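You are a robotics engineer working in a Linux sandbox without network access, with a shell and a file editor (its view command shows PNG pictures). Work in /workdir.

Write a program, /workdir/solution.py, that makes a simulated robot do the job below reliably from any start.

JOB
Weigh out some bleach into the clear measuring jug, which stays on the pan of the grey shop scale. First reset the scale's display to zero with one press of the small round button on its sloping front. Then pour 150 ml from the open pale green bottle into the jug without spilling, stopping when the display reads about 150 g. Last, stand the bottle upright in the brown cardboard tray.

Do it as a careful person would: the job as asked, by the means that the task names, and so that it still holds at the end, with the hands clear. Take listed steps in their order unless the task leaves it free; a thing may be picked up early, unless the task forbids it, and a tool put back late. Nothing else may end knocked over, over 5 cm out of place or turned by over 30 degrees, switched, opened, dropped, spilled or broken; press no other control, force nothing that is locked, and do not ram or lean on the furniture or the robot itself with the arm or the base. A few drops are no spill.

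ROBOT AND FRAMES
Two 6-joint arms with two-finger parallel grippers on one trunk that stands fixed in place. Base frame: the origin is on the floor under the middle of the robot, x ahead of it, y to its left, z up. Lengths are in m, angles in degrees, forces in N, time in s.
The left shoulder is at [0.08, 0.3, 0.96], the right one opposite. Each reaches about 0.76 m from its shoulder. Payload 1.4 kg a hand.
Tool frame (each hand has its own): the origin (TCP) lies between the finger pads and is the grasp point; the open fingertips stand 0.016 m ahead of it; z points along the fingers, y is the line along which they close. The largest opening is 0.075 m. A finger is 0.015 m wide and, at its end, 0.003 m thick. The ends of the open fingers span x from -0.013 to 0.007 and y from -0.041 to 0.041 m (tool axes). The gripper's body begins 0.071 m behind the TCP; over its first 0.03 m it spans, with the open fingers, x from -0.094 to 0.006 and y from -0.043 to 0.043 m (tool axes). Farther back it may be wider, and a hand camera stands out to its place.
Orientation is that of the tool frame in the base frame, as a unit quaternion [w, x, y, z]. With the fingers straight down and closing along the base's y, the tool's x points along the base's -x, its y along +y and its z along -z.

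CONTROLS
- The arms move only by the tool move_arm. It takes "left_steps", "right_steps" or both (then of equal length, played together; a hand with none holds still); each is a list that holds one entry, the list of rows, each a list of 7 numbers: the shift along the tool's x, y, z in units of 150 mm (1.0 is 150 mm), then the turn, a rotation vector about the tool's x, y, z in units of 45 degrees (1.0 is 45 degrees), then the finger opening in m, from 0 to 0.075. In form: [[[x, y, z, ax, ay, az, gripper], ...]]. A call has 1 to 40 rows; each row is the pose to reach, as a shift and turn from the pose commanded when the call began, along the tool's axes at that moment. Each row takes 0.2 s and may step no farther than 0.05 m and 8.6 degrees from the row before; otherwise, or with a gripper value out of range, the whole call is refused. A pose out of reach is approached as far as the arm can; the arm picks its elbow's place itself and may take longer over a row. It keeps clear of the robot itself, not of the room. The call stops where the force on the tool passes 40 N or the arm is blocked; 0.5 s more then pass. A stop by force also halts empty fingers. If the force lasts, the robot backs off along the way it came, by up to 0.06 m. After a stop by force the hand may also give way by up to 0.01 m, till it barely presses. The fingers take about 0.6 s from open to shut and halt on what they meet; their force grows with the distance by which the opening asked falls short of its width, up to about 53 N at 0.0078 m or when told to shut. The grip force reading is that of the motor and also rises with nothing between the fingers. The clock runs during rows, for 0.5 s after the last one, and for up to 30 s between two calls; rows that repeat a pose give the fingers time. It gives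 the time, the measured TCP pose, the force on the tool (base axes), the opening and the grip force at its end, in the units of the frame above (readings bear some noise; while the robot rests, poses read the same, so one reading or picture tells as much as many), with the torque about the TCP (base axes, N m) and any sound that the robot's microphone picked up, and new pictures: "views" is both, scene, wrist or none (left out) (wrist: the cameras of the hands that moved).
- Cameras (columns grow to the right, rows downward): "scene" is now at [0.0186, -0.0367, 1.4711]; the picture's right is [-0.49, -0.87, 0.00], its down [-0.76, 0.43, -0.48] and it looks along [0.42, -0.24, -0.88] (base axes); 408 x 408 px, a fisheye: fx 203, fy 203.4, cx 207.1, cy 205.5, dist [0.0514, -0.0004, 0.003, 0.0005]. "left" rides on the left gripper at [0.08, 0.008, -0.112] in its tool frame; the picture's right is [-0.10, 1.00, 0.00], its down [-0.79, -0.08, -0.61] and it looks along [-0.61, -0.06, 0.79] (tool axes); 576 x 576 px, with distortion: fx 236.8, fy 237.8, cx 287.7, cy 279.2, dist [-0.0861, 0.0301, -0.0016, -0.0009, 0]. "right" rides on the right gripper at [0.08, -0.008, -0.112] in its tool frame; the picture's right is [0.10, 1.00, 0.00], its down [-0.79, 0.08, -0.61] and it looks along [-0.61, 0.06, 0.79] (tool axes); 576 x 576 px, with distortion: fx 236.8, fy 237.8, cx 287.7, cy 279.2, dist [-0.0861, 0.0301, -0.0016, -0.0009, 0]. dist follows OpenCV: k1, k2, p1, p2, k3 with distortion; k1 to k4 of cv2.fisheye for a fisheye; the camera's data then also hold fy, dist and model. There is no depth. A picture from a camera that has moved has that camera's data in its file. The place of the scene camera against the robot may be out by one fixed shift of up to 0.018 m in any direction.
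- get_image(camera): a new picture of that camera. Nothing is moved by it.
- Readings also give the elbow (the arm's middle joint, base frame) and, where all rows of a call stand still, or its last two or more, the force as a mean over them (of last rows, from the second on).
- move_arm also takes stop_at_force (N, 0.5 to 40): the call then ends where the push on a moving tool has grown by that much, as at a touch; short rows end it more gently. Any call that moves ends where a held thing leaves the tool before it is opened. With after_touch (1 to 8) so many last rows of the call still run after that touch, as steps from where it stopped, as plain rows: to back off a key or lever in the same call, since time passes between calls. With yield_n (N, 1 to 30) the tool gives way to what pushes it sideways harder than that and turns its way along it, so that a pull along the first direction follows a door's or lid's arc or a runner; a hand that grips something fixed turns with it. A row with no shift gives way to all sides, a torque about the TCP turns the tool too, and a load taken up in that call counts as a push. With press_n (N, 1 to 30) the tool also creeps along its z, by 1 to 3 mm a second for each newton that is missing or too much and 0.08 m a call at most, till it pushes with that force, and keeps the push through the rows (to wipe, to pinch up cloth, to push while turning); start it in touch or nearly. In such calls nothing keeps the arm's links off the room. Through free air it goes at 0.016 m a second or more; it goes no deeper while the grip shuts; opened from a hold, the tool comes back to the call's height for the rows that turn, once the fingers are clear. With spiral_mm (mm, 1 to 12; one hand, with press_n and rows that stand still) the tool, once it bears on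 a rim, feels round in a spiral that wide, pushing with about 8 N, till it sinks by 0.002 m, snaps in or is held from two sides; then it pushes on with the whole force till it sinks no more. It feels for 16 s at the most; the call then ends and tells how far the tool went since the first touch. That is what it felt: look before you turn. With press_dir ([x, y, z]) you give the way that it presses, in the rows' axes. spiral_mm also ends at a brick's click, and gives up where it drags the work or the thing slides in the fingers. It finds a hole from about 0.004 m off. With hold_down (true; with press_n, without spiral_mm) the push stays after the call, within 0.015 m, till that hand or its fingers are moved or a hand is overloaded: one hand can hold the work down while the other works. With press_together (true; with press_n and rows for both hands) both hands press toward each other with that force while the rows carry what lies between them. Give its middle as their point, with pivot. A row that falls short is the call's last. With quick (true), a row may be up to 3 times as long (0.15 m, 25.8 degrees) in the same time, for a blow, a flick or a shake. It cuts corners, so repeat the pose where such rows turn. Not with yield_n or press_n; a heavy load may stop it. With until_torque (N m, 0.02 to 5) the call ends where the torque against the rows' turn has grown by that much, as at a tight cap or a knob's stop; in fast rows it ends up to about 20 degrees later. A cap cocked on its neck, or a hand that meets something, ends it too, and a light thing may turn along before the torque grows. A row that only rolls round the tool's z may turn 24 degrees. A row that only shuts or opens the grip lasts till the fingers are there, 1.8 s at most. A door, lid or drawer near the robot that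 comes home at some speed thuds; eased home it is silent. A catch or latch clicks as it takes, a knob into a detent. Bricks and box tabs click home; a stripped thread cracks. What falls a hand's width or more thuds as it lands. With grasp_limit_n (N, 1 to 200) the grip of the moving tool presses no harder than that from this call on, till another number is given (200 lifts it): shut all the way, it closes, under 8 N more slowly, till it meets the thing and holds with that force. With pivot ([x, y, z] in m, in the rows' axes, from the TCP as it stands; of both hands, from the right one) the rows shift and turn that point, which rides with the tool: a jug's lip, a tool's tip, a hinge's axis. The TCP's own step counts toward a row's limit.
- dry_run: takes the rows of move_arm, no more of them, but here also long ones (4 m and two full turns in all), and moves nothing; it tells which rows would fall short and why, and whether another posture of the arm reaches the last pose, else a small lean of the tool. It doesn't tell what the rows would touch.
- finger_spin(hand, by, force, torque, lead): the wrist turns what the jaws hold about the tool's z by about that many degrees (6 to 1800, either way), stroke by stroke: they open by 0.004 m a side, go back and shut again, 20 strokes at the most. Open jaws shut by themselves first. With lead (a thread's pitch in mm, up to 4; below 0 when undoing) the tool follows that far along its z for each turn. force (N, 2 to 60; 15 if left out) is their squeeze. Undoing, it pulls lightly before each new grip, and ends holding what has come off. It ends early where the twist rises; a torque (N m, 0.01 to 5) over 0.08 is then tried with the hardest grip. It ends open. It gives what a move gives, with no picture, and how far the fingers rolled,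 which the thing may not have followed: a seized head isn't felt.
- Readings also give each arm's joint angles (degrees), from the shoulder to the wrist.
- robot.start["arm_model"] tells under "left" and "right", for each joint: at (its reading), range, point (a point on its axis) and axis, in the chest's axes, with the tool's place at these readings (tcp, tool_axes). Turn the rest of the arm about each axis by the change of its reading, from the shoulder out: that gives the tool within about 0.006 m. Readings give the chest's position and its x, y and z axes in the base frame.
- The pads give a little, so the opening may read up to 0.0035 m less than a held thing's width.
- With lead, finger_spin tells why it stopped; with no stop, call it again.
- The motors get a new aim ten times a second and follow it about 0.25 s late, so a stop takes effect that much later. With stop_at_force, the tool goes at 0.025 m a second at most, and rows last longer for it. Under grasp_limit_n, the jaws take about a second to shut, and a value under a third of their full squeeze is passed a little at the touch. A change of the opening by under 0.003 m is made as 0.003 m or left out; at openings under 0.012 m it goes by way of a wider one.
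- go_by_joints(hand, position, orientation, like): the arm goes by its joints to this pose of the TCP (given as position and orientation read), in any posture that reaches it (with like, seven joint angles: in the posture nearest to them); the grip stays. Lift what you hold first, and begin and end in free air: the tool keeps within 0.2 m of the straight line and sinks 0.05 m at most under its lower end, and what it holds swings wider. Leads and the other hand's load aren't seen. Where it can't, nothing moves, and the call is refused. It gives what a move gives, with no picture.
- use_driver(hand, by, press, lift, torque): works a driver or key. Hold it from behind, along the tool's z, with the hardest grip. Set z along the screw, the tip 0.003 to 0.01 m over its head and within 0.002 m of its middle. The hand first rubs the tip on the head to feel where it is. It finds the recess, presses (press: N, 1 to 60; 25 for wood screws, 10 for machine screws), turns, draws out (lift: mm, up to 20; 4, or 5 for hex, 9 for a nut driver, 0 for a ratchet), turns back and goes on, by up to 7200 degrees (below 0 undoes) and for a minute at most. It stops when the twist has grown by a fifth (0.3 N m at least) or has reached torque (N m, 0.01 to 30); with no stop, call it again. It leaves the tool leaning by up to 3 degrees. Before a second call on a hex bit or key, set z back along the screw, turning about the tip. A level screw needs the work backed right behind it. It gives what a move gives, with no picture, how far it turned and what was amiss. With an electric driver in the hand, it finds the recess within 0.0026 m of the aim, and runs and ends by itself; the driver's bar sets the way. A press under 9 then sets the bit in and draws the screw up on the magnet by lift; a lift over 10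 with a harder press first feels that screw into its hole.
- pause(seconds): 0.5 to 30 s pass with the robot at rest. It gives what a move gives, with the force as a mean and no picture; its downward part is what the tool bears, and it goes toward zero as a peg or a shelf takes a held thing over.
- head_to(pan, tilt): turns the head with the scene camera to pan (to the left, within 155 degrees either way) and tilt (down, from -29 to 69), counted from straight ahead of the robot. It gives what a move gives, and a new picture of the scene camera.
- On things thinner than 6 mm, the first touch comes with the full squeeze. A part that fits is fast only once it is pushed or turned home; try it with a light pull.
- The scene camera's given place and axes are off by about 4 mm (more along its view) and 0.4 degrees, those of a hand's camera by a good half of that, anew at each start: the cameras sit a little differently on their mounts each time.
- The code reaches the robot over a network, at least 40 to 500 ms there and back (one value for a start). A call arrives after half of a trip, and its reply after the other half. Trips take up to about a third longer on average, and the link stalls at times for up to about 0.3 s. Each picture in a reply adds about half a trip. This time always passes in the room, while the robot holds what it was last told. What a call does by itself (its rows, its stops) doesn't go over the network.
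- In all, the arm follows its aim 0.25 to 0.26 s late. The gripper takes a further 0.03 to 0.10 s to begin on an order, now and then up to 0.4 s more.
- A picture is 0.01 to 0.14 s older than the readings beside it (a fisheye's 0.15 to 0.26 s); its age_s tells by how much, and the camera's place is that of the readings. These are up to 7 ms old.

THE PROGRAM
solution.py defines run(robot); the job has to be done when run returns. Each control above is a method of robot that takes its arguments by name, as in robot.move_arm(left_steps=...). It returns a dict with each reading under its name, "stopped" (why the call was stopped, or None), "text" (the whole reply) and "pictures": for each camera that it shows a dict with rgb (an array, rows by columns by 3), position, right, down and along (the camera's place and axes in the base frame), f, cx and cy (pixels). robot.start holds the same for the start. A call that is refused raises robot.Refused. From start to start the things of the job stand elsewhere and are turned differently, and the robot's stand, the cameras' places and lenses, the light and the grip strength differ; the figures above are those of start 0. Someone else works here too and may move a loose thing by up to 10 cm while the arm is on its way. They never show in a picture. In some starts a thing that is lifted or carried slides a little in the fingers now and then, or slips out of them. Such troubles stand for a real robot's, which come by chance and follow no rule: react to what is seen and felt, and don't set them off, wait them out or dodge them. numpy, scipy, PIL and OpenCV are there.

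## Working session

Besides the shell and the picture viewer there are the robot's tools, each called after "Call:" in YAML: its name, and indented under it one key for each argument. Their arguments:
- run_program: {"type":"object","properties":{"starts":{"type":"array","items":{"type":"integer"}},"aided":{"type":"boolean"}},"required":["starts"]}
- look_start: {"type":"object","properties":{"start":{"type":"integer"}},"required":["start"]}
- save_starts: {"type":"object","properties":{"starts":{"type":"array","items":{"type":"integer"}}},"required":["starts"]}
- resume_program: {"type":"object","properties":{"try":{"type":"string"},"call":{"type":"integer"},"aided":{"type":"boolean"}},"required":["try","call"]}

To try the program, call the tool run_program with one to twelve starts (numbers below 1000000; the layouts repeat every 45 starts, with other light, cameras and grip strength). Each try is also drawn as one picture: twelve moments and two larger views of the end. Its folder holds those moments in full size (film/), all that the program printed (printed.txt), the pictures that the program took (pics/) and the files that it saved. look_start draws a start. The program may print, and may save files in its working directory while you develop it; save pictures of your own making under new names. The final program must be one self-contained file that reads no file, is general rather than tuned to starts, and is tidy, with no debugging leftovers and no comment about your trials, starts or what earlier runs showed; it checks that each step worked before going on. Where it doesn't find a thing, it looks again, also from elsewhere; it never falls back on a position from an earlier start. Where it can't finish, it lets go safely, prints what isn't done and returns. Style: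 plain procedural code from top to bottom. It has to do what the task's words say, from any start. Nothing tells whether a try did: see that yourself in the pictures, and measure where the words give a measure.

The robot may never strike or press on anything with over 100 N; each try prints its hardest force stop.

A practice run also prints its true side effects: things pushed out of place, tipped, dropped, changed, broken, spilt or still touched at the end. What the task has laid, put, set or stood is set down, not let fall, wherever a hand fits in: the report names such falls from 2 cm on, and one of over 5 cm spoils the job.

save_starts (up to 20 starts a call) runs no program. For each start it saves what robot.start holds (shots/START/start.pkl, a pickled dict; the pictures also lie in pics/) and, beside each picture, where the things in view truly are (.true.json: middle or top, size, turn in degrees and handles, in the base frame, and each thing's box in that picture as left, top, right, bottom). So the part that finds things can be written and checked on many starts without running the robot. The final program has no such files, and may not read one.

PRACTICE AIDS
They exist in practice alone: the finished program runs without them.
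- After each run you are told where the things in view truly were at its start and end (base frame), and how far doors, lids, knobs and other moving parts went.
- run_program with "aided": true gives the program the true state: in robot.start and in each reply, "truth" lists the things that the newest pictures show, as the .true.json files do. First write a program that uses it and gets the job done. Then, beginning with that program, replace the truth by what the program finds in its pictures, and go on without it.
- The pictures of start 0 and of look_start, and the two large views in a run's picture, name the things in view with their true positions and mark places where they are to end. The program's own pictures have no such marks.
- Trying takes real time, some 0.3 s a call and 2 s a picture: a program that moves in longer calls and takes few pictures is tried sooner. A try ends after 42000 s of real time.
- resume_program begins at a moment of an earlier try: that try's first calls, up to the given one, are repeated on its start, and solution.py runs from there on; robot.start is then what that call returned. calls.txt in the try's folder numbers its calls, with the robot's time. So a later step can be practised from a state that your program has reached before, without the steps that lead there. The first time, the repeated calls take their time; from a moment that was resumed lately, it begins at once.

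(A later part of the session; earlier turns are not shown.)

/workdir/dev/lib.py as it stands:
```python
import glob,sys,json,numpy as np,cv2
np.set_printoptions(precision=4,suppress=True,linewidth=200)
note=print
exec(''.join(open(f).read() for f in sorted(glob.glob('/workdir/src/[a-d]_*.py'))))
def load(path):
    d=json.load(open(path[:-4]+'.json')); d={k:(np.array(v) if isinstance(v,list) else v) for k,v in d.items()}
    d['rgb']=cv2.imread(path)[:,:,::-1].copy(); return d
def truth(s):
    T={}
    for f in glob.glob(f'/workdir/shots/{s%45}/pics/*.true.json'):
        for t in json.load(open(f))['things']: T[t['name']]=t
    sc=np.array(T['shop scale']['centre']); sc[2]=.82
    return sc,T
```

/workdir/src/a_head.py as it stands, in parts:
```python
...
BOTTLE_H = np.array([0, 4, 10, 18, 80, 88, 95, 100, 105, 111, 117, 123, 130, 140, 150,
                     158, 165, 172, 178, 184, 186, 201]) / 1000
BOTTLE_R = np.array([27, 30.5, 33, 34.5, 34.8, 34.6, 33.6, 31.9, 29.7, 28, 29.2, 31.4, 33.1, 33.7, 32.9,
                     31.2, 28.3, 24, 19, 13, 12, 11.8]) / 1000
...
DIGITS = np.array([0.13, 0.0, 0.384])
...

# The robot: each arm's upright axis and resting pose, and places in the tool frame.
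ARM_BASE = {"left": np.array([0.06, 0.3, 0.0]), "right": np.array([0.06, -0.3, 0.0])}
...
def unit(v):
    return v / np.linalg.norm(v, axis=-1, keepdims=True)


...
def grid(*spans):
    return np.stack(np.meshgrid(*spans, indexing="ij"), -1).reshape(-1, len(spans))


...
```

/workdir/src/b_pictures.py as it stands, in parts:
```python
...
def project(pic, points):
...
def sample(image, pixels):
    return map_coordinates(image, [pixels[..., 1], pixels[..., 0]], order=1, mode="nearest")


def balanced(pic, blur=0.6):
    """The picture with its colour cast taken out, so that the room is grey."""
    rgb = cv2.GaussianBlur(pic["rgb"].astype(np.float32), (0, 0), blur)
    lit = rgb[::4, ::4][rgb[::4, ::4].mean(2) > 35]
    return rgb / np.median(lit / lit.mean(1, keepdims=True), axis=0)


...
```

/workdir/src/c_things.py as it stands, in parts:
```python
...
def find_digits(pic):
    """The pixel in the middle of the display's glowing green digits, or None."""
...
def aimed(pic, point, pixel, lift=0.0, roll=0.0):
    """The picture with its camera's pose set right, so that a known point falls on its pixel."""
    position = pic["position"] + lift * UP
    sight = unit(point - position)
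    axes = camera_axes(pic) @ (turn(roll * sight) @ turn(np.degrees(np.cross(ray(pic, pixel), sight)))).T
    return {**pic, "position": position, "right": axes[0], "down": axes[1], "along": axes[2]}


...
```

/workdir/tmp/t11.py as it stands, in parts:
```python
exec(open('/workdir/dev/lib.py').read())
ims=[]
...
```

View /workdir/tmp/a.png

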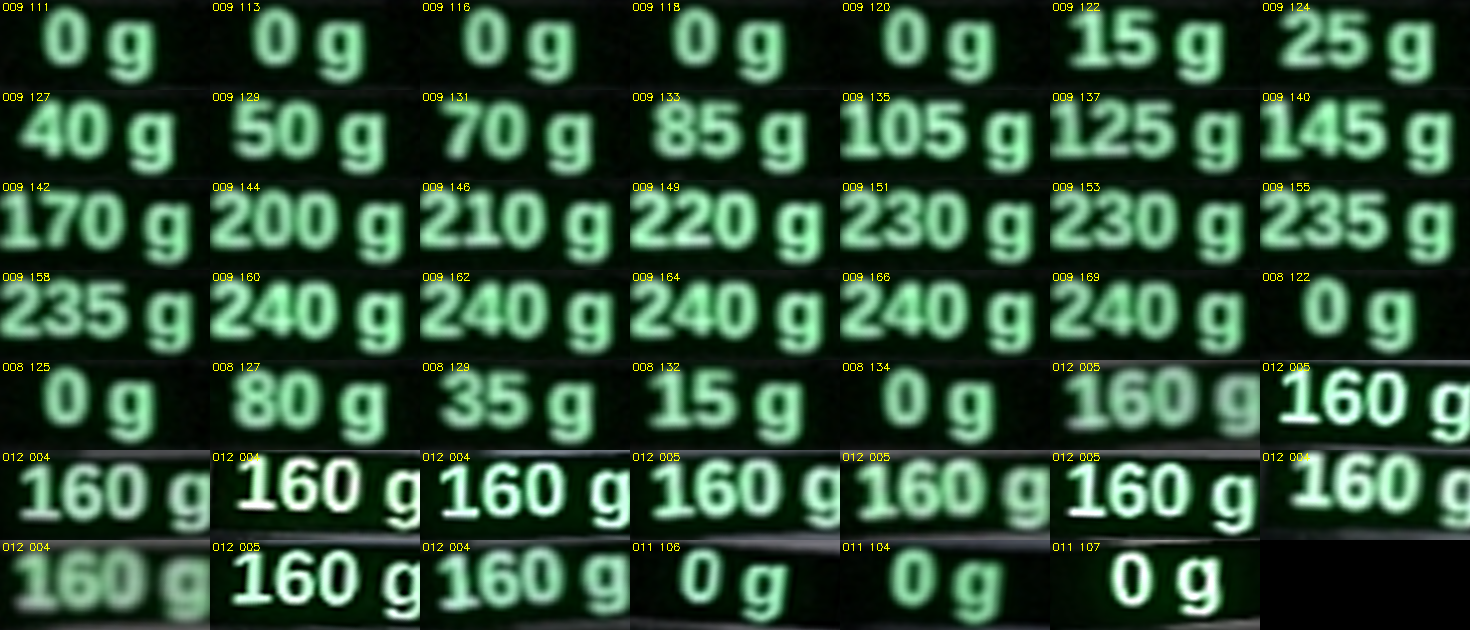

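```bash
cd /workdir && cat > src/d_display.py <<'EOF'
# The scale's display

def lettering(grams):
    """A picture of the display's text for a weight."""
    sheet = np.array([[" .+#".index(mark) / 3 for mark in row] for row in GLYPHS], np.float32)
    text = np.hstack([sheet[:, 10 * int(digit):10 * int(digit) + 10] for digit in str(grams)] + [sheet[:, 100:]])
    return cv2.GaussianBlur(np.kron(np.pad(text, 3), np.ones((2, 2), np.float32)), (0, 0), 1.8)


def standard(text):
    """A picture of bright text, brought to one place, size and slope, as a vector that is ready to be correlated."""
    ink = np.clip(text - 0.25 * text.max(), 0, None)
    m = cv2.moments(ink)
    slope = m["mu11"] / m["mu20"]
    width, height = np.sqrt(np.array([m["mu20"], m["mu02"] - slope * m["mu11"]]) / m["m00"])
    x, y = grid(width * np.linspace(-2.2, 2.2, 80), height * np.linspace(-2.8, 2.8, 28)).T
    values = sample(ink, np.c_[m["m10"] / m["m00"] + x, m["m01"] / m["m00"] + y + slope * x])
    return unit(values - values.mean())


def display_text(pic, scale):
    """The glowing text as it looks from straight ahead, or None."""
    digits = find_digits(pic)
    if digits is None:
        return None
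    face = grid([0.0], np.linspace(0.07, -0.07, 168), np.linspace(0.03, -0.03, 72)).reshape(168, 72, 3)
    pixels = project(aimed(pic, scale + DIGITS, digits), scale + DIGITS + face.swapaxes(0, 1))
    rgb = balanced(pic, 0.5)
    glow = sample(cv2.GaussianBlur(rgb[..., 1] - 0.5 * (rgb[..., 0] + rgb[..., 2]), (0, 0), 1.5), pixels)
    return sample(rgb[..., 1], pixels) * np.clip(6 * glow / glow.max() - 1.2, 0, 1)


def read_display(pic, scale):
    """The grams that the display shows, or None where they can't be made out."""
    text = display_text(pic, scale)
    if text is None:
        return None
    match = np.array([standard(lettering(grams)) for grams in WEIGHTS]) @ standard(text)
    note("display", WEIGHTS[np.argsort(-match)[:2]], np.sort(match)[::-1][:2].round(3))  #dev
    return int(WEIGHTS[np.argmax(match)]) if match.max() > 0.8 else None

EOF
cat > dev/labels.py <<'EOF'
import glob
L=[]
fs=sorted(glob.glob('/workdir/runs/009_start2/pics/*_right.png'))[1:]
L+=[(2,f,v) for f,v in zip(fs,[0,0,0,0,0,15,25,40,50,70,85,105,125,145,170,200,210,220,230,230,235,235,240,240])][3:]
fs=sorted(glob.glob('/workdir/runs/008_start2/pics/*_right.png'))[1:][-6:]
L+=[(2,f,v) for f,v in zip(fs,[0,0,80,35,15,0])][2:5]
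L+=[(s,f,160) for s in (0,1,3,5,8,10,14,17,18,21,32,34) for f in sorted(glob.glob(f'/workdir/runs/012_start{s}/pics/*_left.png'))[1:]]
L+=[(s,f,0) for s in (2,20,33) for f in sorted(glob.glob(f'/workdir/runs/011_start{s}/pics/*_left.png'))[-3:]]
EOF
cat > dev/glyphs.py <<'EOF'
exec(open('/workdir/dev/lib.py').read()); exec(open('/workdir/dev/labels.py').read())
from scipy.optimize import lsq_linear
import scipy.sparse as sp, os
H=17; W=116
if os.path.exists('tmp/sheet.npy'): sheet=np.load('tmp/sheet.npy')
else:
    sheet=np.zeros((H,W),'f4')
    for i,ch in enumerate('0123456789g'):
        im=np.zeros((300,300),'u1'); cv2.putText(im,ch,(40,180),cv2.FONT_HERSHEY_SIMPLEX,5,255,20); ys,xs=np.nonzero(im)
        im=im[ys.min():ys.max()+1,xs.min():xs.max()+1].astype('f4')/255
        if ch=='g': sheet[4:17,106:115]=cv2.resize(im,(9,13),interpolation=cv2.INTER_AREA)
        else: sheet[0:13,10*i+1:10*i+10]=cv2.resize(im,(9 if ch!='1' else 9,13),interpolation=cv2.INTER_AREA)
def cols(v): return np.r_[np.concatenate([np.arange(10*int(d),10*int(d)+10) for d in str(v)]),np.arange(100,W)]
def render(sheet,v,sig): return cv2.GaussianBlur(np.kron(np.pad(sheet[:,cols(v)],3),np.ones((2,2),'f4')),(0,0),sig)
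def mom(t):
    ink=np.clip(t-.25*t.max(),0,None); m=cv2.moments(ink); sl=m['mu11']/m['mu20']; w,h=np.sqrt(np.array([m['mu20'],m['mu02']-sl*m['mu11']])/m['m00'])
    return np.array([[w,0,m['m10']/m['m00']],[sl*w,h,m['m01']/m['m00']],[0,0,1]])
obs=[]
for s,f,v in L:
    t=display_text(load(f),truth(s)[0]); obs.append((t/t.max(),v))
from collections import Counter
cnt=Counter(v for _,v in obs)
def blurmat(n,sig):
    K=np.kron(np.eye(n+6)[:,3:-3],np.ones((2,1))); return cv2.GaussianBlur(K,(1,0),sigmaX=0.01,sigmaY=sig)
for it in range(int(sys.argv[1])):
    AtA=np.zeros((H*W,H*W)); Atb=np.zeros(H*W); tiles=[]; ccs=[]
    for t,v in obs:
        T=render(sheet,v,1.8); M=(mom(t)@np.linalg.inv(mom(T)))[:2].astype('f4')
        try: cc,M=cv2.findTransformECC(T,t.astype('f4'),M,cv2.MOTION_AFFINE,(3,50,1e-4),None,1)
        except Exception: print('ecc'); continue
        o=cv2.warpAffine(t,M,T.shape[::-1],flags=cv2.INTER_LINEAR|cv2.WARP_INVERSE_MAP)
        sigs=[1.0,1.4,1.8,2.2,2.6]; c=[np.corrcoef(render(sheet,v,g).ravel(),o.ravel())[0,1] for g in sigs]; sig=sigs[int(np.argmax(c))]; ccs.append((round(max(c),3),sig))
        T=render(sheet,v,sig); o=o*(T*T).sum()/(T*o).sum()
        By=blurmat(H,sig); S=np.eye(W)[cols(v)]; Bx=blurmat(len(S),sig)@S
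        w=1/cnt[v]**.7
        AtA+=w*np.kron(By.T@By,Bx.T@Bx); Atb+=w*(By.T@o@Bx).ravel()
    x=sheet.ravel().astype(float); lam=.02; step=1/(np.abs(AtA).sum(1)+lam)
    for _ in range(300): x=np.clip(x-step*(AtA@x-Atb),0,1)
    sheet=x.reshape(H,W).astype('f4')
    if not any('9' in str(v) for v in cnt): sheet[:13,90:100]=sheet[:13,60:70][::-1,::-1]
    sheet[14:,:100]=0; sheet[:,101:105]=0
    print(np.mean([c[0] for c in ccs]),min(ccs),Counter(c[1] for c in ccs))
np.save('tmp/sheet.npy',sheet)
rows=[''.join(' .+#'[int(round(v*3))] for v in r) for r in sheet]
print('\n'.join(rows))
s=open('/workdir/src/a_head.py').read()
block='# The weights that the display can show, and the shapes of its digits and of its " g".\nWEIGHTS = np.arange(0, 300, 5)\nGLYPHS = [\n'+''.join(f'    "{r}",\n' for r in rows)+']\n\n'
a=s.index('# The weights that') if '# The weights that' in s else s.index('# The robot: each'); b=s.index('# The robot: each')
open('/workdir/src/a_head.py','w').write(s[:a]+block+s[b:])
EOF
rm -f tmp/sheet.npy; python3 dev/glyphs.py 5
```

```text
0.936377358490566 (np.float64(0.886), 2.6) Counter({2.6: 41, 2.2: 10, 1.8: 2})
0.9921320754716982 (np.float64(0.978), 2.6) Counter({2.6: 34, 1.8: 11, 2.2: 8})
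0.9936792452830189 (np.float64(0.98), 2.6) Counter({2.6: 34, 1.8: 10, 2.2: 8, 1.4: 1})
0.9938490566037735 (np.float64(0.98), 2.6) Counter({2.6: 34, 1.8: 10, 2.2: 8, 1.4: 1})
0.9939622641509432 (np.float64(0.98), 2.6) Counter({2.6: 34, 1.8: 10, 2.2: 8, 1.4: 1})
 . ....       .#++.   .#####+.. .+###+.      .+++ . +. ..   . ..+### ..######+.#  .##### + .#++.                    
  .#####+.   +####.  .+.+###.+  ...+++..   ..++#++  #+######   +####++  +#++#.##..+.+###..+#####+ #.                
 .+#+++#+.  +##+++.  ++#.  +##.+###.+##+.   .++#++..##++++++. +##+ ### ..+++++##..#+.  ++##++.+##  .                
 .++.  +++  .+ .#+.  .+++...## .++.  ++#    +++#+...#+      . +#+   .. .     ++#+.##.  ++###   +#+          ...  .  
 .#+. .++#     .#+.       ...#       ++# . +++++++  ++..    . #+. ..        .+... ##+..++###.. ++# .      .+####+##.
 +#+. .++#    .+#+.       +++#.   .++++. ..##.+##+ .####### ..#+#####.    ..##..  .++### +##   ++#..     ..##+++##+.
 +#+. .++#     .#+.     ..##+.   .####    ++. .+. ..#######+ .#+#++###   ..+++... .+#### .###++#+#. .    .+#+   ##..
 +++. .+#+    .+++.   .++###      .+##+#.+++. .+++. .+  .++#..#++   ##.  ..++. .+ ##. .#+#.#####+#...    .+#+   +#+.
 ++#. .+#+     +##.  ..++++     ..   .##.####+++##       .+#. #++ ..##   .++#+  ..##.   ##  .. .+# ..    .+#+.  +#..
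 ++#.  +#+      #+   ..#+.     ###    +# .+##+#+## ..    .##  +#+   ##    +...  ..++.   +#..   +#+ ..    .+++   +#+.
 .+#+..+#.  .#++#+##..+++++.+# .+##++++#      ++.# +###..++#.  ##+.++#.. .##.   ..++++++.#### +##+ ..    .+##   +#+.
. .######.  +####### #+#######...######+.+    +#++ .######+#.# +#####+.+ ####+    +######+++####+         +#######+.
   .+##+ .   ...+ .#  ...++ ## . ...++ . .     .+    .+##+.     .++#.      .        ..++... ###+.. .       .###++#+.
                                                                                                                 #++
                                                                                                         .+##.  ##..
                                                                                                          .#######+.
                                                                                                            .++++   
```

```bash
cd /workdir && python3 - <<'EOF'
s=open('dev/glyphs.py').read()
s=s.replace("    x=sheet.ravel().astype(float); lam=.02;","    Dy=np.diff(np.eye(H),axis=0); Dx=np.diff(np.eye(W),axis=0)\n    AtA+=float(sys.argv[2])*(np.kron(Dy.T@Dy,np.eye(W))+np.kron(np.eye(H),Dx.T@Dx)); Atb-=float(sys.argv[2])*.5\n    x=sheet.ravel().astype(float); lam=.02;")
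s=s.replace("Atb-=float(sys.argv[2])*.5","Atb+=float(sys.argv[2])*2*(sheet.ravel()-.5)")
s=s.replace("T=render(sheet,v,1.8); M","T=render(sheet,v,2.2); M").replace("sigs=[1.0,1.4,1.8,2.2,2.6]","sigs=[1.0,1.4,1.8,2.2,2.6,3.0]")
open('dev/glyphs.py','w').write(s)
EOF
python3 dev/glyphs.py 5 0.03
cat > dev/testread.py <<'EOF'
exec(open('/workdir/dev/lib.py').read()); exec(open('/workdir/dev/labels.py').read())
T=np.array([standard(lettering(g)) for g in WEIGHTS]); res=[]
for s,f,v in L:
    m=T@standard(display_text(load(f),truth(s)[0])); k=list(WEIGHTS).index(v); own=m[k]; m[k]=-1
    res.append((round(float((1-m.max())/(1-own)),2),round(float(own),3),v,int(WEIGHTS[m.argmax()]),f[14:]))
res.sort(); print(len(res),'wrong',sum(r[0]<1 for r in res),'lowest match',min(r[1] for r in res))
for r in res[:12]: print(r)
EOF
sed -i 's/(0, 0), 1.8)/(0, 0), 2.2)/' src/d_display.py; python3 dev/testread.py
```

```text
0.9942452830188678 (np.float64(0.985), 3.0) Counter({2.6: 31, 1.8: 10, 2.2: 8, 3.0: 3, 1.4: 1})
0.9942264150943395 (np.float64(0.985), 3.0) Counter({2.6: 31, 1.8: 10, 2.2: 8, 3.0: 3, 1.4: 1})
0.9942641509433962 (np.float64(0.985), 3.0) Counter({2.6: 31, 1.8: 10, 2.2: 8, 3.0: 3, 1.4: 1})
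0.9942830188679245 (np.float64(0.985), 3.0) Counter({2.6: 31, 1.8: 10, 2.2: 8, 3.0: 3, 1.4: 1})
0.9943396226415093 (np.float64(0.985), 3.0) Counter({2.6: 31, 1.8: 10, 2.2: 8, 3.0: 3, 1.4: 1})
 . ....       .+++    .#####..  .+###+.      .++....+.....  .  .++#+...+####++++  .+####.  .+++.                    
  .#####+.  .+###+.  ..++##++.  .++++++.    .++#+. .+#######  .+####+...+###+++#..+++++++..#####+...                
 .+#+++#+. .+#++++.  +++...+##..##+.++#+.   .++#++ .##++++++. +#+..###...+++++##+.++. .+++##+..##...                
 .++. .+++  ....#+.  .+++..+##..++.  +##.  .+++++...#+       .+#.   ..      .++++.##.  .+##+.  +#+          ...  .  
 +#+. .++#     +#+.       ..++       +#+  .++++++. .++..     .#+. ..        .++...+#+..+++##.  .##.       .+#######+
.+#+. .++#    .+#+.      .++++.   ++++..  +++.+#+...######+  .#++###+.     .++.   .++##+..##.  .+#..     .+##++++#+.
 +#+. .+++    .+++.     .+##+.   .###+.  .++. .++...#######. .##+++##+   ..+#+. . .++##+..+##+++##. .    .+#+   +#..
 +++. .+#+    .+#+.   ..+##+.     .+++++.+++. .++.. ..  .+##..#+.  .##   .+++. ...++...+++.+###++#. .    .+#+   +#+.
 +++. .+#+     +#+   ..+++.    ..    .##++##+++++#       .+# .##.  .##   .+++. ...++.  .+#  .. .+#. .    .+#+.  +#+.
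 .++.  +#+     .+.   .+++.     +#+    +#..+++++++# ..    .+#  +#+  .+#   .+++.  ..++.   +#..   .#+. .    .+++   +#+.
 .+#+..+#.  ++++#++#..+++++.+#..###+++##     .+++# +##+..++#...##..+##. .+#++.   .+#+++++####..+#+ ..    .+#+.  +#+.
  .#####+.  ########.+########. +######+..    .+++ .######++...+#####....+##+.   .+######+.+####+.        +#######+.
   .+##+.    ......#  ...++.+#.  ...+... .    ...    .++++.     .+++.     ...      ..+++....+#++.  .       .+#+++#++
                                                                                                                 #++
                                                                                                         .+##.  +#+.
                                                                                                          .#######+.
                                                                                                            .++++.  
53 wrong 1 lowest match 0.891
(0.81, 0.891, 160, 260, '012_start32/pics/005_left.png')
(1.04, 0.943, 160, 180, '012_start21/pics/004_left.png')
(1.09, 0.959, 160, 180, '012_start0/pics/005_left.png')
(1.09, 0.961, 160, 180, '012_start21/pics/007_left.png')
(1.09, 0.974, 105, 165, '009_start2/pics/135_right.png')
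(1.15, 0.961, 160, 180, '012_start14/pics/005_left.png')
(1.16, 0.945, 160, 180, '012_start1/pics/005_left.png')
(1.16, 0.945, 160, 180, '012_start5/pics/004_left.png')
(1.16, 0.948, 160, 180, '012_start18/pics/004_left.png')
(1.17, 0.97, 160, 180, '012_start34/pics/004_left.png')
(1.22, 0.967, 160, 180, '012_start18/pics/007_left.png')
(1.26, 0.968, 160, 180, '012_start10/pics/005_left.png')
```

```bash
cd /workdir && python3 - <<'EOF'
s=open('src/d_display.py').read()
a=s.index('def standard'); b=s.index('def display_text')
s=s[:a]+'''def standard(text):
    """A picture of bright text, brought to one place, size and slope."""
    m = cv2.moments(np.clip(text - 0.25 * text.max(), 0, None))
    slope = m["mu11"] / m["mu20"]
    width, height = np.sqrt(np.array([m["mu20"], m["mu02"] - slope * m["mu11"]]) / m["m00"])
    x, y = np.meshgrid(width * np.linspace(-2.0, 2.0, 72), height * np.linspace(-2.4, 2.6, 24))
    return sample(text, np.dstack([m["m10"] / m["m00"] + x, m["m01"] / m["m00"] + y + slope * x]))


def mismatch(text, model):
    """The part of the text that the model leaves unexplained, though it may be warped and blurred a little."""
    (down, right), (y, x) = np.gradient(model), np.indices(model.shape)
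    terms = [model, model ** 2, np.ones_like(model), np.gradient(down, axis=0), np.gradient(right, axis=1),
             right, x * right, y * right, x * x * right, down, x * down, y * down]
    left_over = np.linalg.lstsq(np.reshape(terms, (len(terms), -1)).T, text.ravel(), rcond=None)[1]
    return left_over.sum() / (text.size * text.var())


'''+s[b:]
a=s.index('    match = np.array')
s=s[:a]+'''    text = standard(text)
    errors = np.array([mismatch(text, standard(lettering(grams))) for grams in WEIGHTS])
    note("display", WEIGHTS[np.argsort(errors)[:2]], np.sort(errors)[:2].round(3))  #dev
    return int(WEIGHTS[np.argmin(errors)]) if errors.min() < 0.12 else None

'''
open('src/d_display.py','w').write(s)
EOF
cat > dev/testread.py <<'EOF'
exec(open('/workdir/dev/lib.py').read()); exec(open('/workdir/dev/labels.py').read())
import time
T=[standard(lettering(g)) for g in WEIGHTS]; res=[]; tiles={}
for s,f,v in L:
    raw=display_text(load(f),truth(s)[0]); t=standard(raw); m=np.array([mismatch(t,x) for x in T]); k=list(WEIGHTS).index(v); own=m[k]; m[k]=9
    res.append((round(float(m.min()/own),2),round(float(own),3),v,int(WEIGHTS[m.argmin()]),f[14:])); tiles[f[14:]]=raw/raw.max()*255
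res.sort(); print(len(res),'wrong',sum(r[0]<1 for r in res),'worst error',max(r[1] for r in res))
for r in res[:12]: print(r)
cv2.imwrite('tmp/a.png',cv2.resize(np.vstack([np.hstack([tiles[r[4]] for r in res[i:i+4]]) for i in (0,4,8)]),None,fx=2,fy=2))
t=time.time(); read_display(load(f),truth(s)[0]); print(time.time()-t)
EOF
python3 dev/testread.py
```

```text
53 wrong 0 worst error 0.036
(1.24, 0.031, 160, 180, '012_start21/pics/004_left.png')
(1.42, 0.015, 105, 165, '009_start2/pics/135_right.png')
(1.46, 0.022, 160, 180, '012_start0/pics/005_left.png')
(1.52, 0.028, 160, 180, '012_start18/pics/004_left.png')
(1.56, 0.022, 160, 180, '012_start14/pics/005_left.png')
(1.63, 0.015, 160, 180, '012_start21/pics/007_left.png')
(1.7, 0.036, 160, 180, '012_start5/pics/004_left.png')
(1.79, 0.021, 160, 180, '012_start3/pics/004_left.png')
(1.87, 0.009, 200, 260, '009_start2/pics/144_right.png')
(1.92, 0.015, 160, 180, '012_start34/pics/004_left.png')
(1.96, 0.036, 160, 180, '012_start32/pics/005_left.png')
(1.97, 0.019, 160, 180, '012_start10/pics/005_left.png')
display [0 5] [0.021 0.109]
0.09850859642028809[ WARN:0@4.007] global loadsave.cpp:1063 imwrite_ Unsupported depth image for selected encoder is fallbacked to CV_8U.
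```

View /workdir/tmp/a.png

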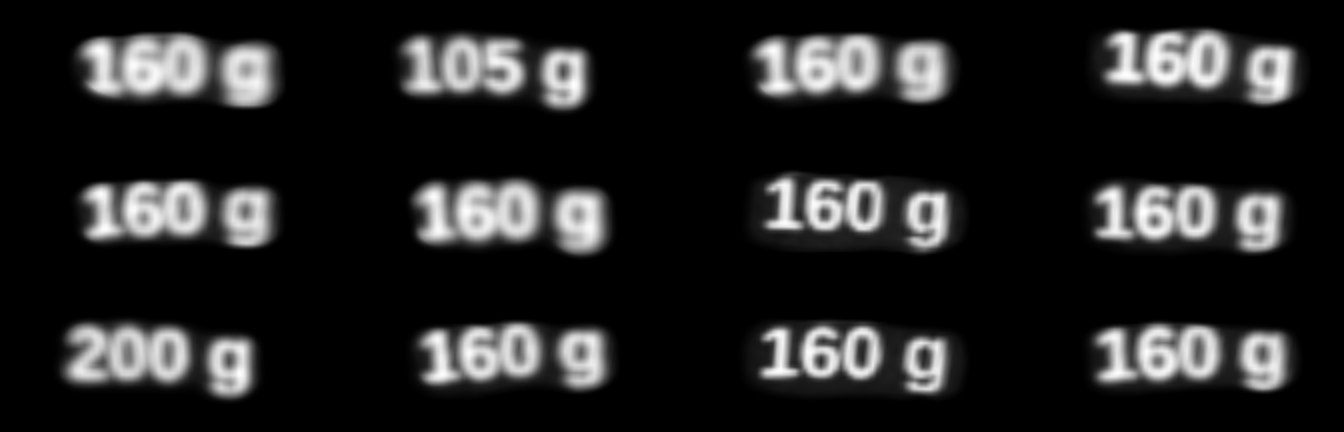

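```bash
cd /workdir && cat > tmp/t18.py <<'EOF'
exec(open('dev/lib.py').read())
P=grid(np.arange(-.035,.0351,.001),np.arange(-.035,.0351,.001),np.arange(.002,.201,.001))
P=P[np.hypot(P[:,0],P[:,1])<np.interp(P[:,2],BOTTLE_H,BOTTLE_R)-.001]
print(len(P)/1000,'ml')
for th in list(range(30,80,5))+list(range(80,112,2)):
    c,s=np.cos(np.radians(th)),np.sin(np.radians(th))
    h=P[:,2]*c-P[:,0]*s; lip=.201*c-.0105*s
    print(th,(h<lip).sum()/1000,end=' | ')
EOF
python3 tmp/t18.py; echo; grep -v TRUTH runs/009_start2/printed.txt | tail -32 | cut -c1-170; grep TRUTH runs/009_start2/printed.txt | tail -5; cat runs/011_start20/printed.txt | cut -c1-190 | head -100
```

```text
561.427 ml
30 559.354 | 35 558.878 | 40 558.221 | 45 556.309 | 50 552.099 | 55 545.123 | 60 534.457 | 65 519.995 | 70 498.994 | 75 457.751 | 80 377.895 | 82 336.306 | 84 292.95 | 86 248.674 | 88 204.754 | 90 161.855 | 92 121.273 | 94 84.388 | 96 53.255 | 98 31.724 | 100 19.389 | 102 13.075 | 104 9.236 | 106 5.875 | 108 3.344 | 110 1.626 | 
l t 82.9 p [0.659 0.028 1.183] err [  3.2  -5.  -44.4] [ 1.5  6.5 -0.2] F [2.1, -1.7, -1.4] w 0.0605 47.9   
93.0 {'yellow': ([0.677, 0.053, 1.159], 86)}
l t 83.8 p [0.659 0.028 1.186] err [  3.5  -4.5 -43. ] [ 1.5  6.3 -0.2] F [0.5, 0.2, -3.4] w 0.0605 48.5   
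94.0 {'yellow': ([0.678, 0.052, 1.162], 87)}
l t 84.6 p [0.659 0.027 1.187] err [  3.4  -4.9 -43. ] [ 1.6  6.3 -0.2] F [-7.2, 4.5, -7.1] w 0.0605 48.1   
95.0 {'yellow': ([0.678, 0.052, 1.165], 88)}
l t 85.5 p [0.659 0.027 1.189] err [  3.1  -5.  -42.5] [ 1.6  6.2 -0.1] F [-6.9, 4.6, -6.6] w 0.0605 48.1   
96.0 {'yellow': ([0.679, 0.052, 1.167], 89)}
l t 86.3 p [0.659 0.027 1.193] err [  3.1  -4.9 -39.6] [ 1.3  6.  -0.3] F [0.1, 0.8, -1.8] w 0.0605 47.6   
97.0 {'yellow': ([0.679, 0.052, 1.171], 90)}
l t 87.1 p [0.659 0.027 1.196] err [  3.1  -4.8 -38.2] [ 1.2  5.7 -0.1] F [-6.9, 4.6, -5.4] w 0.0605 47.8   
98.0 {'yellow': ([0.679, 0.052, 1.175], 91)}
l t 88.0 p [0.659 0.026 1.201] err [  3.   -4.7 -34.6] [ 1.3  5.2 -0.1] F [-6.0, 4.5, -6.7] w 0.0605 48.2   
99.0 {'yellow': ([0.68, 0.052, 1.181], 92)}
l t 88.8 p [0.659 0.026 1.204] err [  2.8  -4.5 -33. ] [ 1.1  5.  -0.1] F [1.6, -0.6, -1.1] w 0.0605 47.4   
100.0 {'yellow': ([0.68, 0.051, 1.184], 93)}
l t 89.7 p [0.66  0.026 1.207] err [  3.1  -4.4 -31.6] [ 1.4  4.6 -0. ] F [-7.8, 5.4, -6.4] w 0.0605 48.3   
101.0 {'yellow': ([0.68, 0.051, 1.188], 94)}
l t 90.5 p [0.66  0.026 1.209] err [  3.1  -4.  -30.9] [ 1.3  4.4 -0.1] F [-9.6, 5.9, -6.9] w 0.0605 47.5   
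102.0 {'yellow': ([0.681, 0.051, 1.19], 95)}
l t 91.4 p [0.659 0.026 1.217] err [  2.5  -3.2 -24.1] [ 0.7  3.7 -0. ] F [-5.6, 3.7, -6.0] w 0.0605 47.4   
103.0 {'yellow': ([0.68, 0.051, 1.199], 96)}
93.0
94.7
96.3
97.9
99.5
101.2
102.8
104.5
l t 106.0 p [0.661 0.029 1.19 ] err [  6.9  -4.5 -26.8] [1.7 2.8 0. ] F [10.7, -8.6, 3.8] w 0.0602 46.9   
110.5
   TRUTH shop scale tare button [0.496, -0.01, 0.884] tilt None yaw None
   TRUTH yellow-stickered bleach bottle [0.545, 0.363, 0.92] tilt 0 yaw -142.0
   TRUTH measuring jug [0.625, 0.05, 0.997] tilt 0 yaw 0.0
   TRUTH bleach tray [0.647, -0.369, 0.85] tilt 0 yaw 141.0
   TRUTH shop scale [0.64, 0.05, 1.03] tilt 0 yaw -90.0
   TRUTH right grey cupboard door [0.457, -0.349, 0.451] tilt None yaw None
1 l t 3.4 p [0.33  0.45  1.079] lag [ 0. -0. -1.] [-0.2  0.6 -0.2] al [0. 0. 0. 0. 0. 0.] F [ 0. -2. -0.] w 0.075  
scale [0.6503 0.0404 0.8207] 0.8083766460418701
3 l t 8.6 p [0.53  0.214 1.202] lag [-0.  3.  2.] [-0.2 -0.   0.9] al [0. 0. 0. 0. 0. 0.] F [-4.  1. -5.] w 0.075  
5 r t 12.1 p [ 0.452 -0.037  0.954] lag [-2. -3.  1.] [-0.1  0.3  0.1] al [0. 0. 0. 0. 0. 0.] F [1. 0. 0.] w 0.0  
button [ 0.4797 -0.0014  0.9107] 1.0
7 r t 13.7 p [ 0.448 -0.011  0.952] lag [-0. -1.  3.] [ 0.3 -0.3  0.2] al [0. 0. 0. 0. 0. 0.] F [-4. -5. -2.] w 0.0  
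button [0.4788 0.0018 0.9086] 1.0
9 r t 14.9 p [ 0.454 -0.006  0.935] lag [-3. -2.  1.] [-0.2  0.3  0.2] al [0. 0. 0. 0. 0. 0.] F [-7. -7. -2.] w 0.0  
10 r t 15.7 p [ 0.458 -0.003  0.935] lag [-2. -1.  2.] [-0.1  0.2  0.2] al [ 3.  2. -1.  0. -0. -0.] F [ 2.  1. -1.] w 0.0  
button [0.4823 0.0017 0.9056] 0.92
12 r t 16.7 p [ 0.464 -0.002  0.924] lag [-5. -1.  1.] [-0.2  0.2  0.1] al [ 3.  2. -1.  0. -0. -0.] F [-5. -4. -1.] w 0.0  
13 r t 17.5 p [ 0.467 -0.002  0.923] lag [-4. -1.  1.] [-0.3  0.1  0. ] al [ 4.  1. -0.  0. -0. -0.] F [-5. -4. -1.] w 0.0  
14 r t 18.3 p [ 0.468 -0.002  0.92 ] lag [-5. -1.  1.] [-0.3  0.1  0. ] al [ 4.  1. -0.  0. -0. -0.] F [-4. -3.  1.] w 0.0  
15 r t 19.1 p [ 0.47  -0.001  0.917] lag [-5. -1.  1.] [-0.4  0.2 -0. ] al [ 4.  1. -0.  0. -0. -0.] F [-4. -3. -1.] w 0.0  
16 r t 20.0 p [ 0.473 -0.001  0.916] lag [-4. -1.  1.] [-0.4  0.1  0. ] al [ 4.  1. -0.  0. -0. -0.] F [-7. -5. -1.] w 0.0  
17 r t 20.8 p [ 0.475 -0.     0.914] lag [-4. -1.  2.] [-0.4 -0.  -0. ] al [ 4.  1. -0.  0. -0. -0.] F [-4. -3. -0.] w 0.0  
18 r t 21.6 p [0.477 0.    0.911] lag [-4. -1.  1.] [-0.4  0.1  0. ] al [ 4.  1. -0.  0. -0. -0.] F [-5. -4. -0.] w 0.0  
19 r t 22.4 p [0.478 0.001 0.909] lag [-4. -0.  2.] [-0.4  0.1  0. ] al [ 4.  1. -0.  0. -0. -0.] F [-3. -0.  1.] w 0.0  
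20 r t 23.2 p [0.479 0.001 0.908] lag [-5. -1.  3.] [-0.4  0.1  0. ] al [ 4.  1. -0.  0. -0. -0.] F [-8. -6. -0.] w 0.0  
21 r t 24.0 p [0.48  0.001 0.907] lag [-6. -1.  5.] [-0.4  0.1  0.1] al [ 4.  1. -0.  0. -0. -0.] F [-6. -3. -0.] w 0.0  [('heard', 'click')]
button error [-0.024   0.0214  0.0189] gap -0.018000000000000002
23 r t 26.2 p [ 0.437 -0.01   0.968] lag [ 3.  1. -4.] [-0.2  0.1  0.3] al [ 4.  1. -0.  0. -0. -0.] F [3. 3. 1.] w 0.0  
24 r t 29.0 p [ 0.361 -0.198  1.062] lag [1. 2. 2.] [ 0.4 -0.2 -0.2] al [0. 0. 0. 0. 0. 0.] F [2. 2. 3.] w 0.075  
26 l t 33.0 p [0.333 0.45  1.081] lag [3. 0. 1.] [ 0.  -0.2 -0.4] al [0. 0. 0. 0. 0. 0.] F [ 2. -1. -1.] w 0.075  
bottle in scene [0.5563 0.3564 0.9317] 0.6
28 l t 36.6 p [0.417 0.342 0.98 ] lag [0. 2. 4.] [-0.1 -0.5  0.5] al [0. 0. 0. 0. 0. 0.] F [0. 1. 2.] w 0.075  
   TRUTH bleach cap [0.8, 0.32, 0.83] tilt 0 yaw 0.0
bottle [0.5398 0.3634 0.9525] [-0.006  -0.0157  0.9999] 0.9
30 l t 38.5 p [0.452 0.352 0.955] lag [ 1. -1.  3.] [ 0.  -0.3  0.1] al [0. 0. 0. 0. 0. 0.] F [-2. -1.  2.] w 0.075  
bottle [0.5371 0.3651 0.9509] [ 0.0026 -0.0139  0.9999] 0.95
32 l t 39.9 p [0.475 0.357 0.95 ] lag [-3. -1. -1.] [ 0.  -0.1  0.2] al [0. 0. 0. 0. 0. 0.] F [-4. -2. -0.] w 0.075  
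bottle [0.5376 0.3647 0.9497] [-0.003  -0.0164  0.9999] 0.94
34 l t 41.9 p [0.536 0.365 0.952] lag [-2.  0.  2.] [-0.1 -0.7  0.1] al [0. 0. 0. 0. 0. 0.] F [-4. -0.  0.] w 0.075  
36 l t 43.9 p [0.537 0.364 0.952] lag [-0. -0.  3.] [ 0.  -0.4 -0.2] al [0. 0. 0. 0. 0. 0.] F [-2.  0. -0.] w 0.0586  
   TRUTH yellow-stickered bleach bottle [0.53, 0.362, 0.926] tilt 4 yaw -142.0
37 l t 46.1 p [0.524 0.362 0.96 ] lag [-13.  -2. -43.] [-1.   7.3 -0. ] al [ 0.  0. 25.  0. -4. -0.] F [ 0. -0. -7.] w 0.0585  
   TRUTH yellow-stickered bleach bottle [0.542, 0.364, 0.945] tilt 2 yaw -142.0
38 l t 47.4 p [0.536 0.364 0.978] lag [-13.  -2. -40.] [-1.2  7.5 -0.1] al [11.  2. 41.  1. -7. -0.] F [-2.  0. -2.] w 0.0584  
   TRUTH yellow-stickered bleach bottle [0.538, 0.363, 0.952] tilt 1 yaw -142.0
40 l t 48.4 p [0.531 0.364 0.986] lag [ -8.  -2. -37.] [-1.   6.8 -0.1] al [11.  2. 41.  1. -7. -0.] F [ 7.  0. -4.] w 0.0584  
   TRUTH yellow-stickered bleach bottle [0.515, 0.261, 0.955] tilt 2 yaw -154.0
41 l t 50.8 p [0.509 0.262 0.986] lag [ -8.   3. -37.] [0.4 7.  0.4] al [11.  2. 41.  1. -7. -0.] F [ 4. -1. -2.] w 0.0582  
42 l t 51.8 p [0.507 0.261 0.984] lag [-10.   2. -31.] [0.4 6.5 0.2] al [11.  2. 63.  1. -7. -0.] F [ 1.  0. -2.] w 0.0582  
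   TRUTH yellow-stickered bleach bottle [0.512, 0.261, 0.949] tilt 2 yaw -155.0
43 l t 52.8 p [0.505 0.262 0.98 ] lag [ -9.   3. -27.] [0.6 5.4 0.2] al [ 9.  1. 55.  1. -5. -0.] F [ 0. -0. -0.] w 0.0582  
   TRUTH yellow-stickered bleach bottle [0.508, 0.261, 0.94] tilt 3 yaw -154.0
44 l t 53.8 p [0.502 0.261 0.971] lag [-10.   2. -28.] [0.5 5.9 0.2] al [ 7.  1. 47.  1. -5. -0.] F [-2. -0. -2.] w 0.0582  
   TRUTH yellow-stickered bleach bottle [0.508, 0.261, 0.932] tilt 3 yaw -154.0
45 l t 54.8 p [0.502 0.261 0.963] lag [-11.   2. -28.] [0.5 6.3 0.3] al [ 8.  1. 39.  1. -5. -0.] F [-0.  0. -0.] w 0.0582  
   TRUTH yellow-stickered bleach bottle [0.508, 0.261, 0.924] tilt 3 yaw -154.0
46 l t 55.8 p [0.502 0.261 0.956] lag [-11.   2. -28.] [0.5 6.3 0.3] al [ 8.  1. 31.  1. -5. -0.] F [ 0.  0. -1.] w 0.0582  
   TRUTH yellow-stickered bleach bottle [0.511, 0.261, 0.922] tilt 3 yaw -154.0
47 l t 56.8 p [0.504 0.26  0.952] lag [ -9.   2. -23.] [0.4 5.1 0.2] al [ 8.  1. 23.  1. -5. -0.] F [1. 0. 0.] w 0.0582  
48 l t 57.8 p [0.505 0.26  0.952] lag [ -6.   2. -15.] [0.5 3.4 0.2] al [ 6.  1. 15.  1. -4. -0.] F [-1.  1.  0.] w 0.0582  
49 l t 58.9 p [0.506 0.26  0.952] lag [-4.  2. -8.] [0.6 1.9 0.2] al [ 4.  1.  7.  0. -3. -0.] F [ 1.  1. -0.] w 0.0582  
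   TRUTH yellow-stickered bleach bottle [0.514, 0.26, 0.921] tilt 2 yaw -154.0
50 l t 59.9 p [0.506 0.26  0.951] lag [-1.  3. -0.] [0.7 0.5 0.1] al [ 2.  0. -1.  0. -1. -0.] F [-1.  1.  3.] w 0.0582  
51 l t 60.9 p [0.507 0.26  0.951] lag [1. 2. 8.] [ 0.7 -1.   0.2] al [ 0.  0. -9.  0. -0. -0.] F [-0.  2.  4.] w 0.0582  
   TRUTH yellow-stickered bleach bottle [0.518, 0.26, 0.922] tilt 2 yaw -154.0
52 l t 61.9 p [0.51  0.26  0.951] lag [ 5.  2. 15.] [ 0.5 -2.7  0.3] al [  0.   0. -17.   0.  -0.  -0.] F [1. 1. 4.] w 0.0583  
53 l t 62.9 p [0.513 0.261 0.952] lag [2. 1. 5.] [ 0.7 -1.5  0.2] al [0. 0. 0. 0. 0. 0.] F [ 0. -0. -4.] w 0.0583  
   TRUTH yellow-stickered bleach bottle [0.519, 0.256, 0.92] tilt 0 yaw -154.0
54 l t 64.7 p [0.511 0.26  0.948] lag [1. 1. 2.] [ 0.6 -0.8  0. ] al [0. 0. 0. 0. 0. 0.] F [-0.  0. -1.] w 0.075  
56 l t 66.9 p [0.454 0.266 0.957] lag [ 3. -0.  2.] [ 0.5 -0.5 -0.2] al [0. 0. 0. 0. 0. 0.] F [ 3. -2. -2.] w 0.075  
57 l t 68.3 p [0.38  0.274 0.996] lag [-1. -0. -5.] [-0.   0.5 -0. ] al [0. 0. 0. 0. 0. 0.] F [ 4. -2. -0.] w 0.075  
stands [0.518  0.2578 0.9526] [-0.0146 -0.0161  0.9998] 0.89
59 l t 71.2 p [0.33  0.449 1.079] lag [-1. -1. -1.] [ 0.3 -0.3 -0.5] al [0. 0. 0. 0. 0. 0.] F [-1. -2. -3.] w 0.075  
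bottle in scene [0.5303 0.2484 0.9317] 0.58
61 r t 76.4 p [0.44  0.138 0.978] lag [ 0. -4.  1.] [-0.2  0.2 -0.4] al [0. 0. 0. 0. 0. 0.] F [-5. -7. -1.] w 0.075  
bottle [0.5037 0.2641 0.973 ] [-0.0086 -0.0502  0.9987] 0.75
63 r t 78.5 p [0.445 0.192 0.971] lag [-0. -4.  2.] [-0.4  0.1  0.3] al [0. 0. 0. 0. 0. 0.] F [-3. -3.  2.] w 0.075  
bottle [0.5013 0.2609 0.9701] [-0.0082 -0.06    0.9982] 0.85
65 r t 80.0 p [0.462 0.213 0.973] lag [ 0. -2.  6.] [ 0.3 -0.7  0.2] al [0. 0. 0. 0. 0. 0.] F [-5. -7.  1.] w 0.075  
66 r t 80.8 p [0.463 0.215 0.966] lag [ 1. -3.  5.] [ 0.3 -0.5 -0.1] al [-0.  2. -6. -0.  1. -0.] F [-4. -7. -0.] w 0.075  
bottle [0.5012 0.2604 0.968 ] [-0.0125 -0.0656  0.9978] 0.83
68 r t 82.8 p [0.501 0.261 0.97 ] lag [ 1. -1.  7.] [ 0.6 -0.7 -0.3] al [-0.  2. -6. -0.  1. -0.] F [ -9. -12.  -0.] w 0.075  
70 r t 84.8 p [0.502 0.26  0.971] lag [ 1. -2.  8.] [ 0.7 -0.7 -0.3] al [-0.  2. -6. -0.  1. -0.] F [-2. -4.  1.] w 0.06  
   TRUTH yellow-stickered bleach bottle [0.515, 0.256, 0.921] tilt 2 yaw -153.0
71 r t 87.0 p [0.501 0.259 0.974] lag [ -0.  -3. -41.] [-3.7  2.9 -0.2] al [-0.  2. 19.  3. -2. -0.] F [-2. -2. -5.] w 0.06  
   TRUTH yellow-stickered bleach bottle [0.513, 0.253, 0.922] tilt 4 yaw -153.0
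72 r t 88.2 p [0.5   0.257 0.975] lag [ -3.  -7. -59.] [-6.1  4.9 -0.4] al [ 0.  3. 39.  4. -3.  0.] F [-3. -3. -6.] w 0.06  
   TRUTH yellow-stickered bleach bottle [0.516, 0.259, 0.94] tilt 2 yaw -152.0
73 r t 89.4 p [0.503 0.261 0.993] lag [ -2.  -6. -60.] [-6.4  5.3 -0.5] al [ 2.  6. 57.  6. -5.  0.] F [-2. -3. -5.] w 0.06  
tray (array([ 0.6603, -0.3796,  0.8207]), np.float64(140.99999999999997)) 0.95
   TRUTH yellow-stickered bleach bottle [0.49, 0.266, 1.047] tilt 1 yaw -152.0
76 r t 93.1 p [0.476 0.266 1.1  ] lag [  2.  -1. -48.] [-5.5  4.   0.1] al [ 2.  6. 57.  6. -5.  0.] F [-2. -4. -6.] w 0.06  
   TRUTH yellow-stickered bleach bottle [0.452, 0.03, 1.075] tilt 3 yaw -175.0
77 r t 96.9 p [0.44  0.03  1.119] lag [ -2.   3. -39.] [-4.9  4.8  1.1] al [ 2.  6. 57.  6. -5.  0.] F [ 3.  3. -2.] w 0.06  
   TRUTH yellow-stickered bleach bottle [0.631, -0.144, 1.094] tilt 5 yaw -177.0
78 r t 100.7 p [ 0.617 -0.15   1.137] lag [ -4.  -0. -41.] [-1.4  6.9 -0.3] al [ 2.  6. 57.  6. -5.  0.] F [-7. -1. -7.] w 0.06  
79 l t 104.5 p [0.529 0.214 1.202] lag [-1.  3.  1.] [-0.2 -0.2  0.8] al [0. 0. 0. 0. 0. 0.] F [-3.  1. -3.] w 0.075  
   TRUTH yellow-stickered bleach bottle [0.74, -0.124, 1.107] tilt 39 yaw -161.0
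81 r t 108.9 p [ 0.716 -0.119  1.148] lag [  1.  -1. -48.] [-0.4  8.2 -0.2] al [ 2.  6. 57.  6. -5.  0.] F [-8. -3. -7.] w 0.0597  
   TRUTH yellow-stickered bleach bottle [0.742, -0.126, 1.074] tilt 44 yaw -159.0
```

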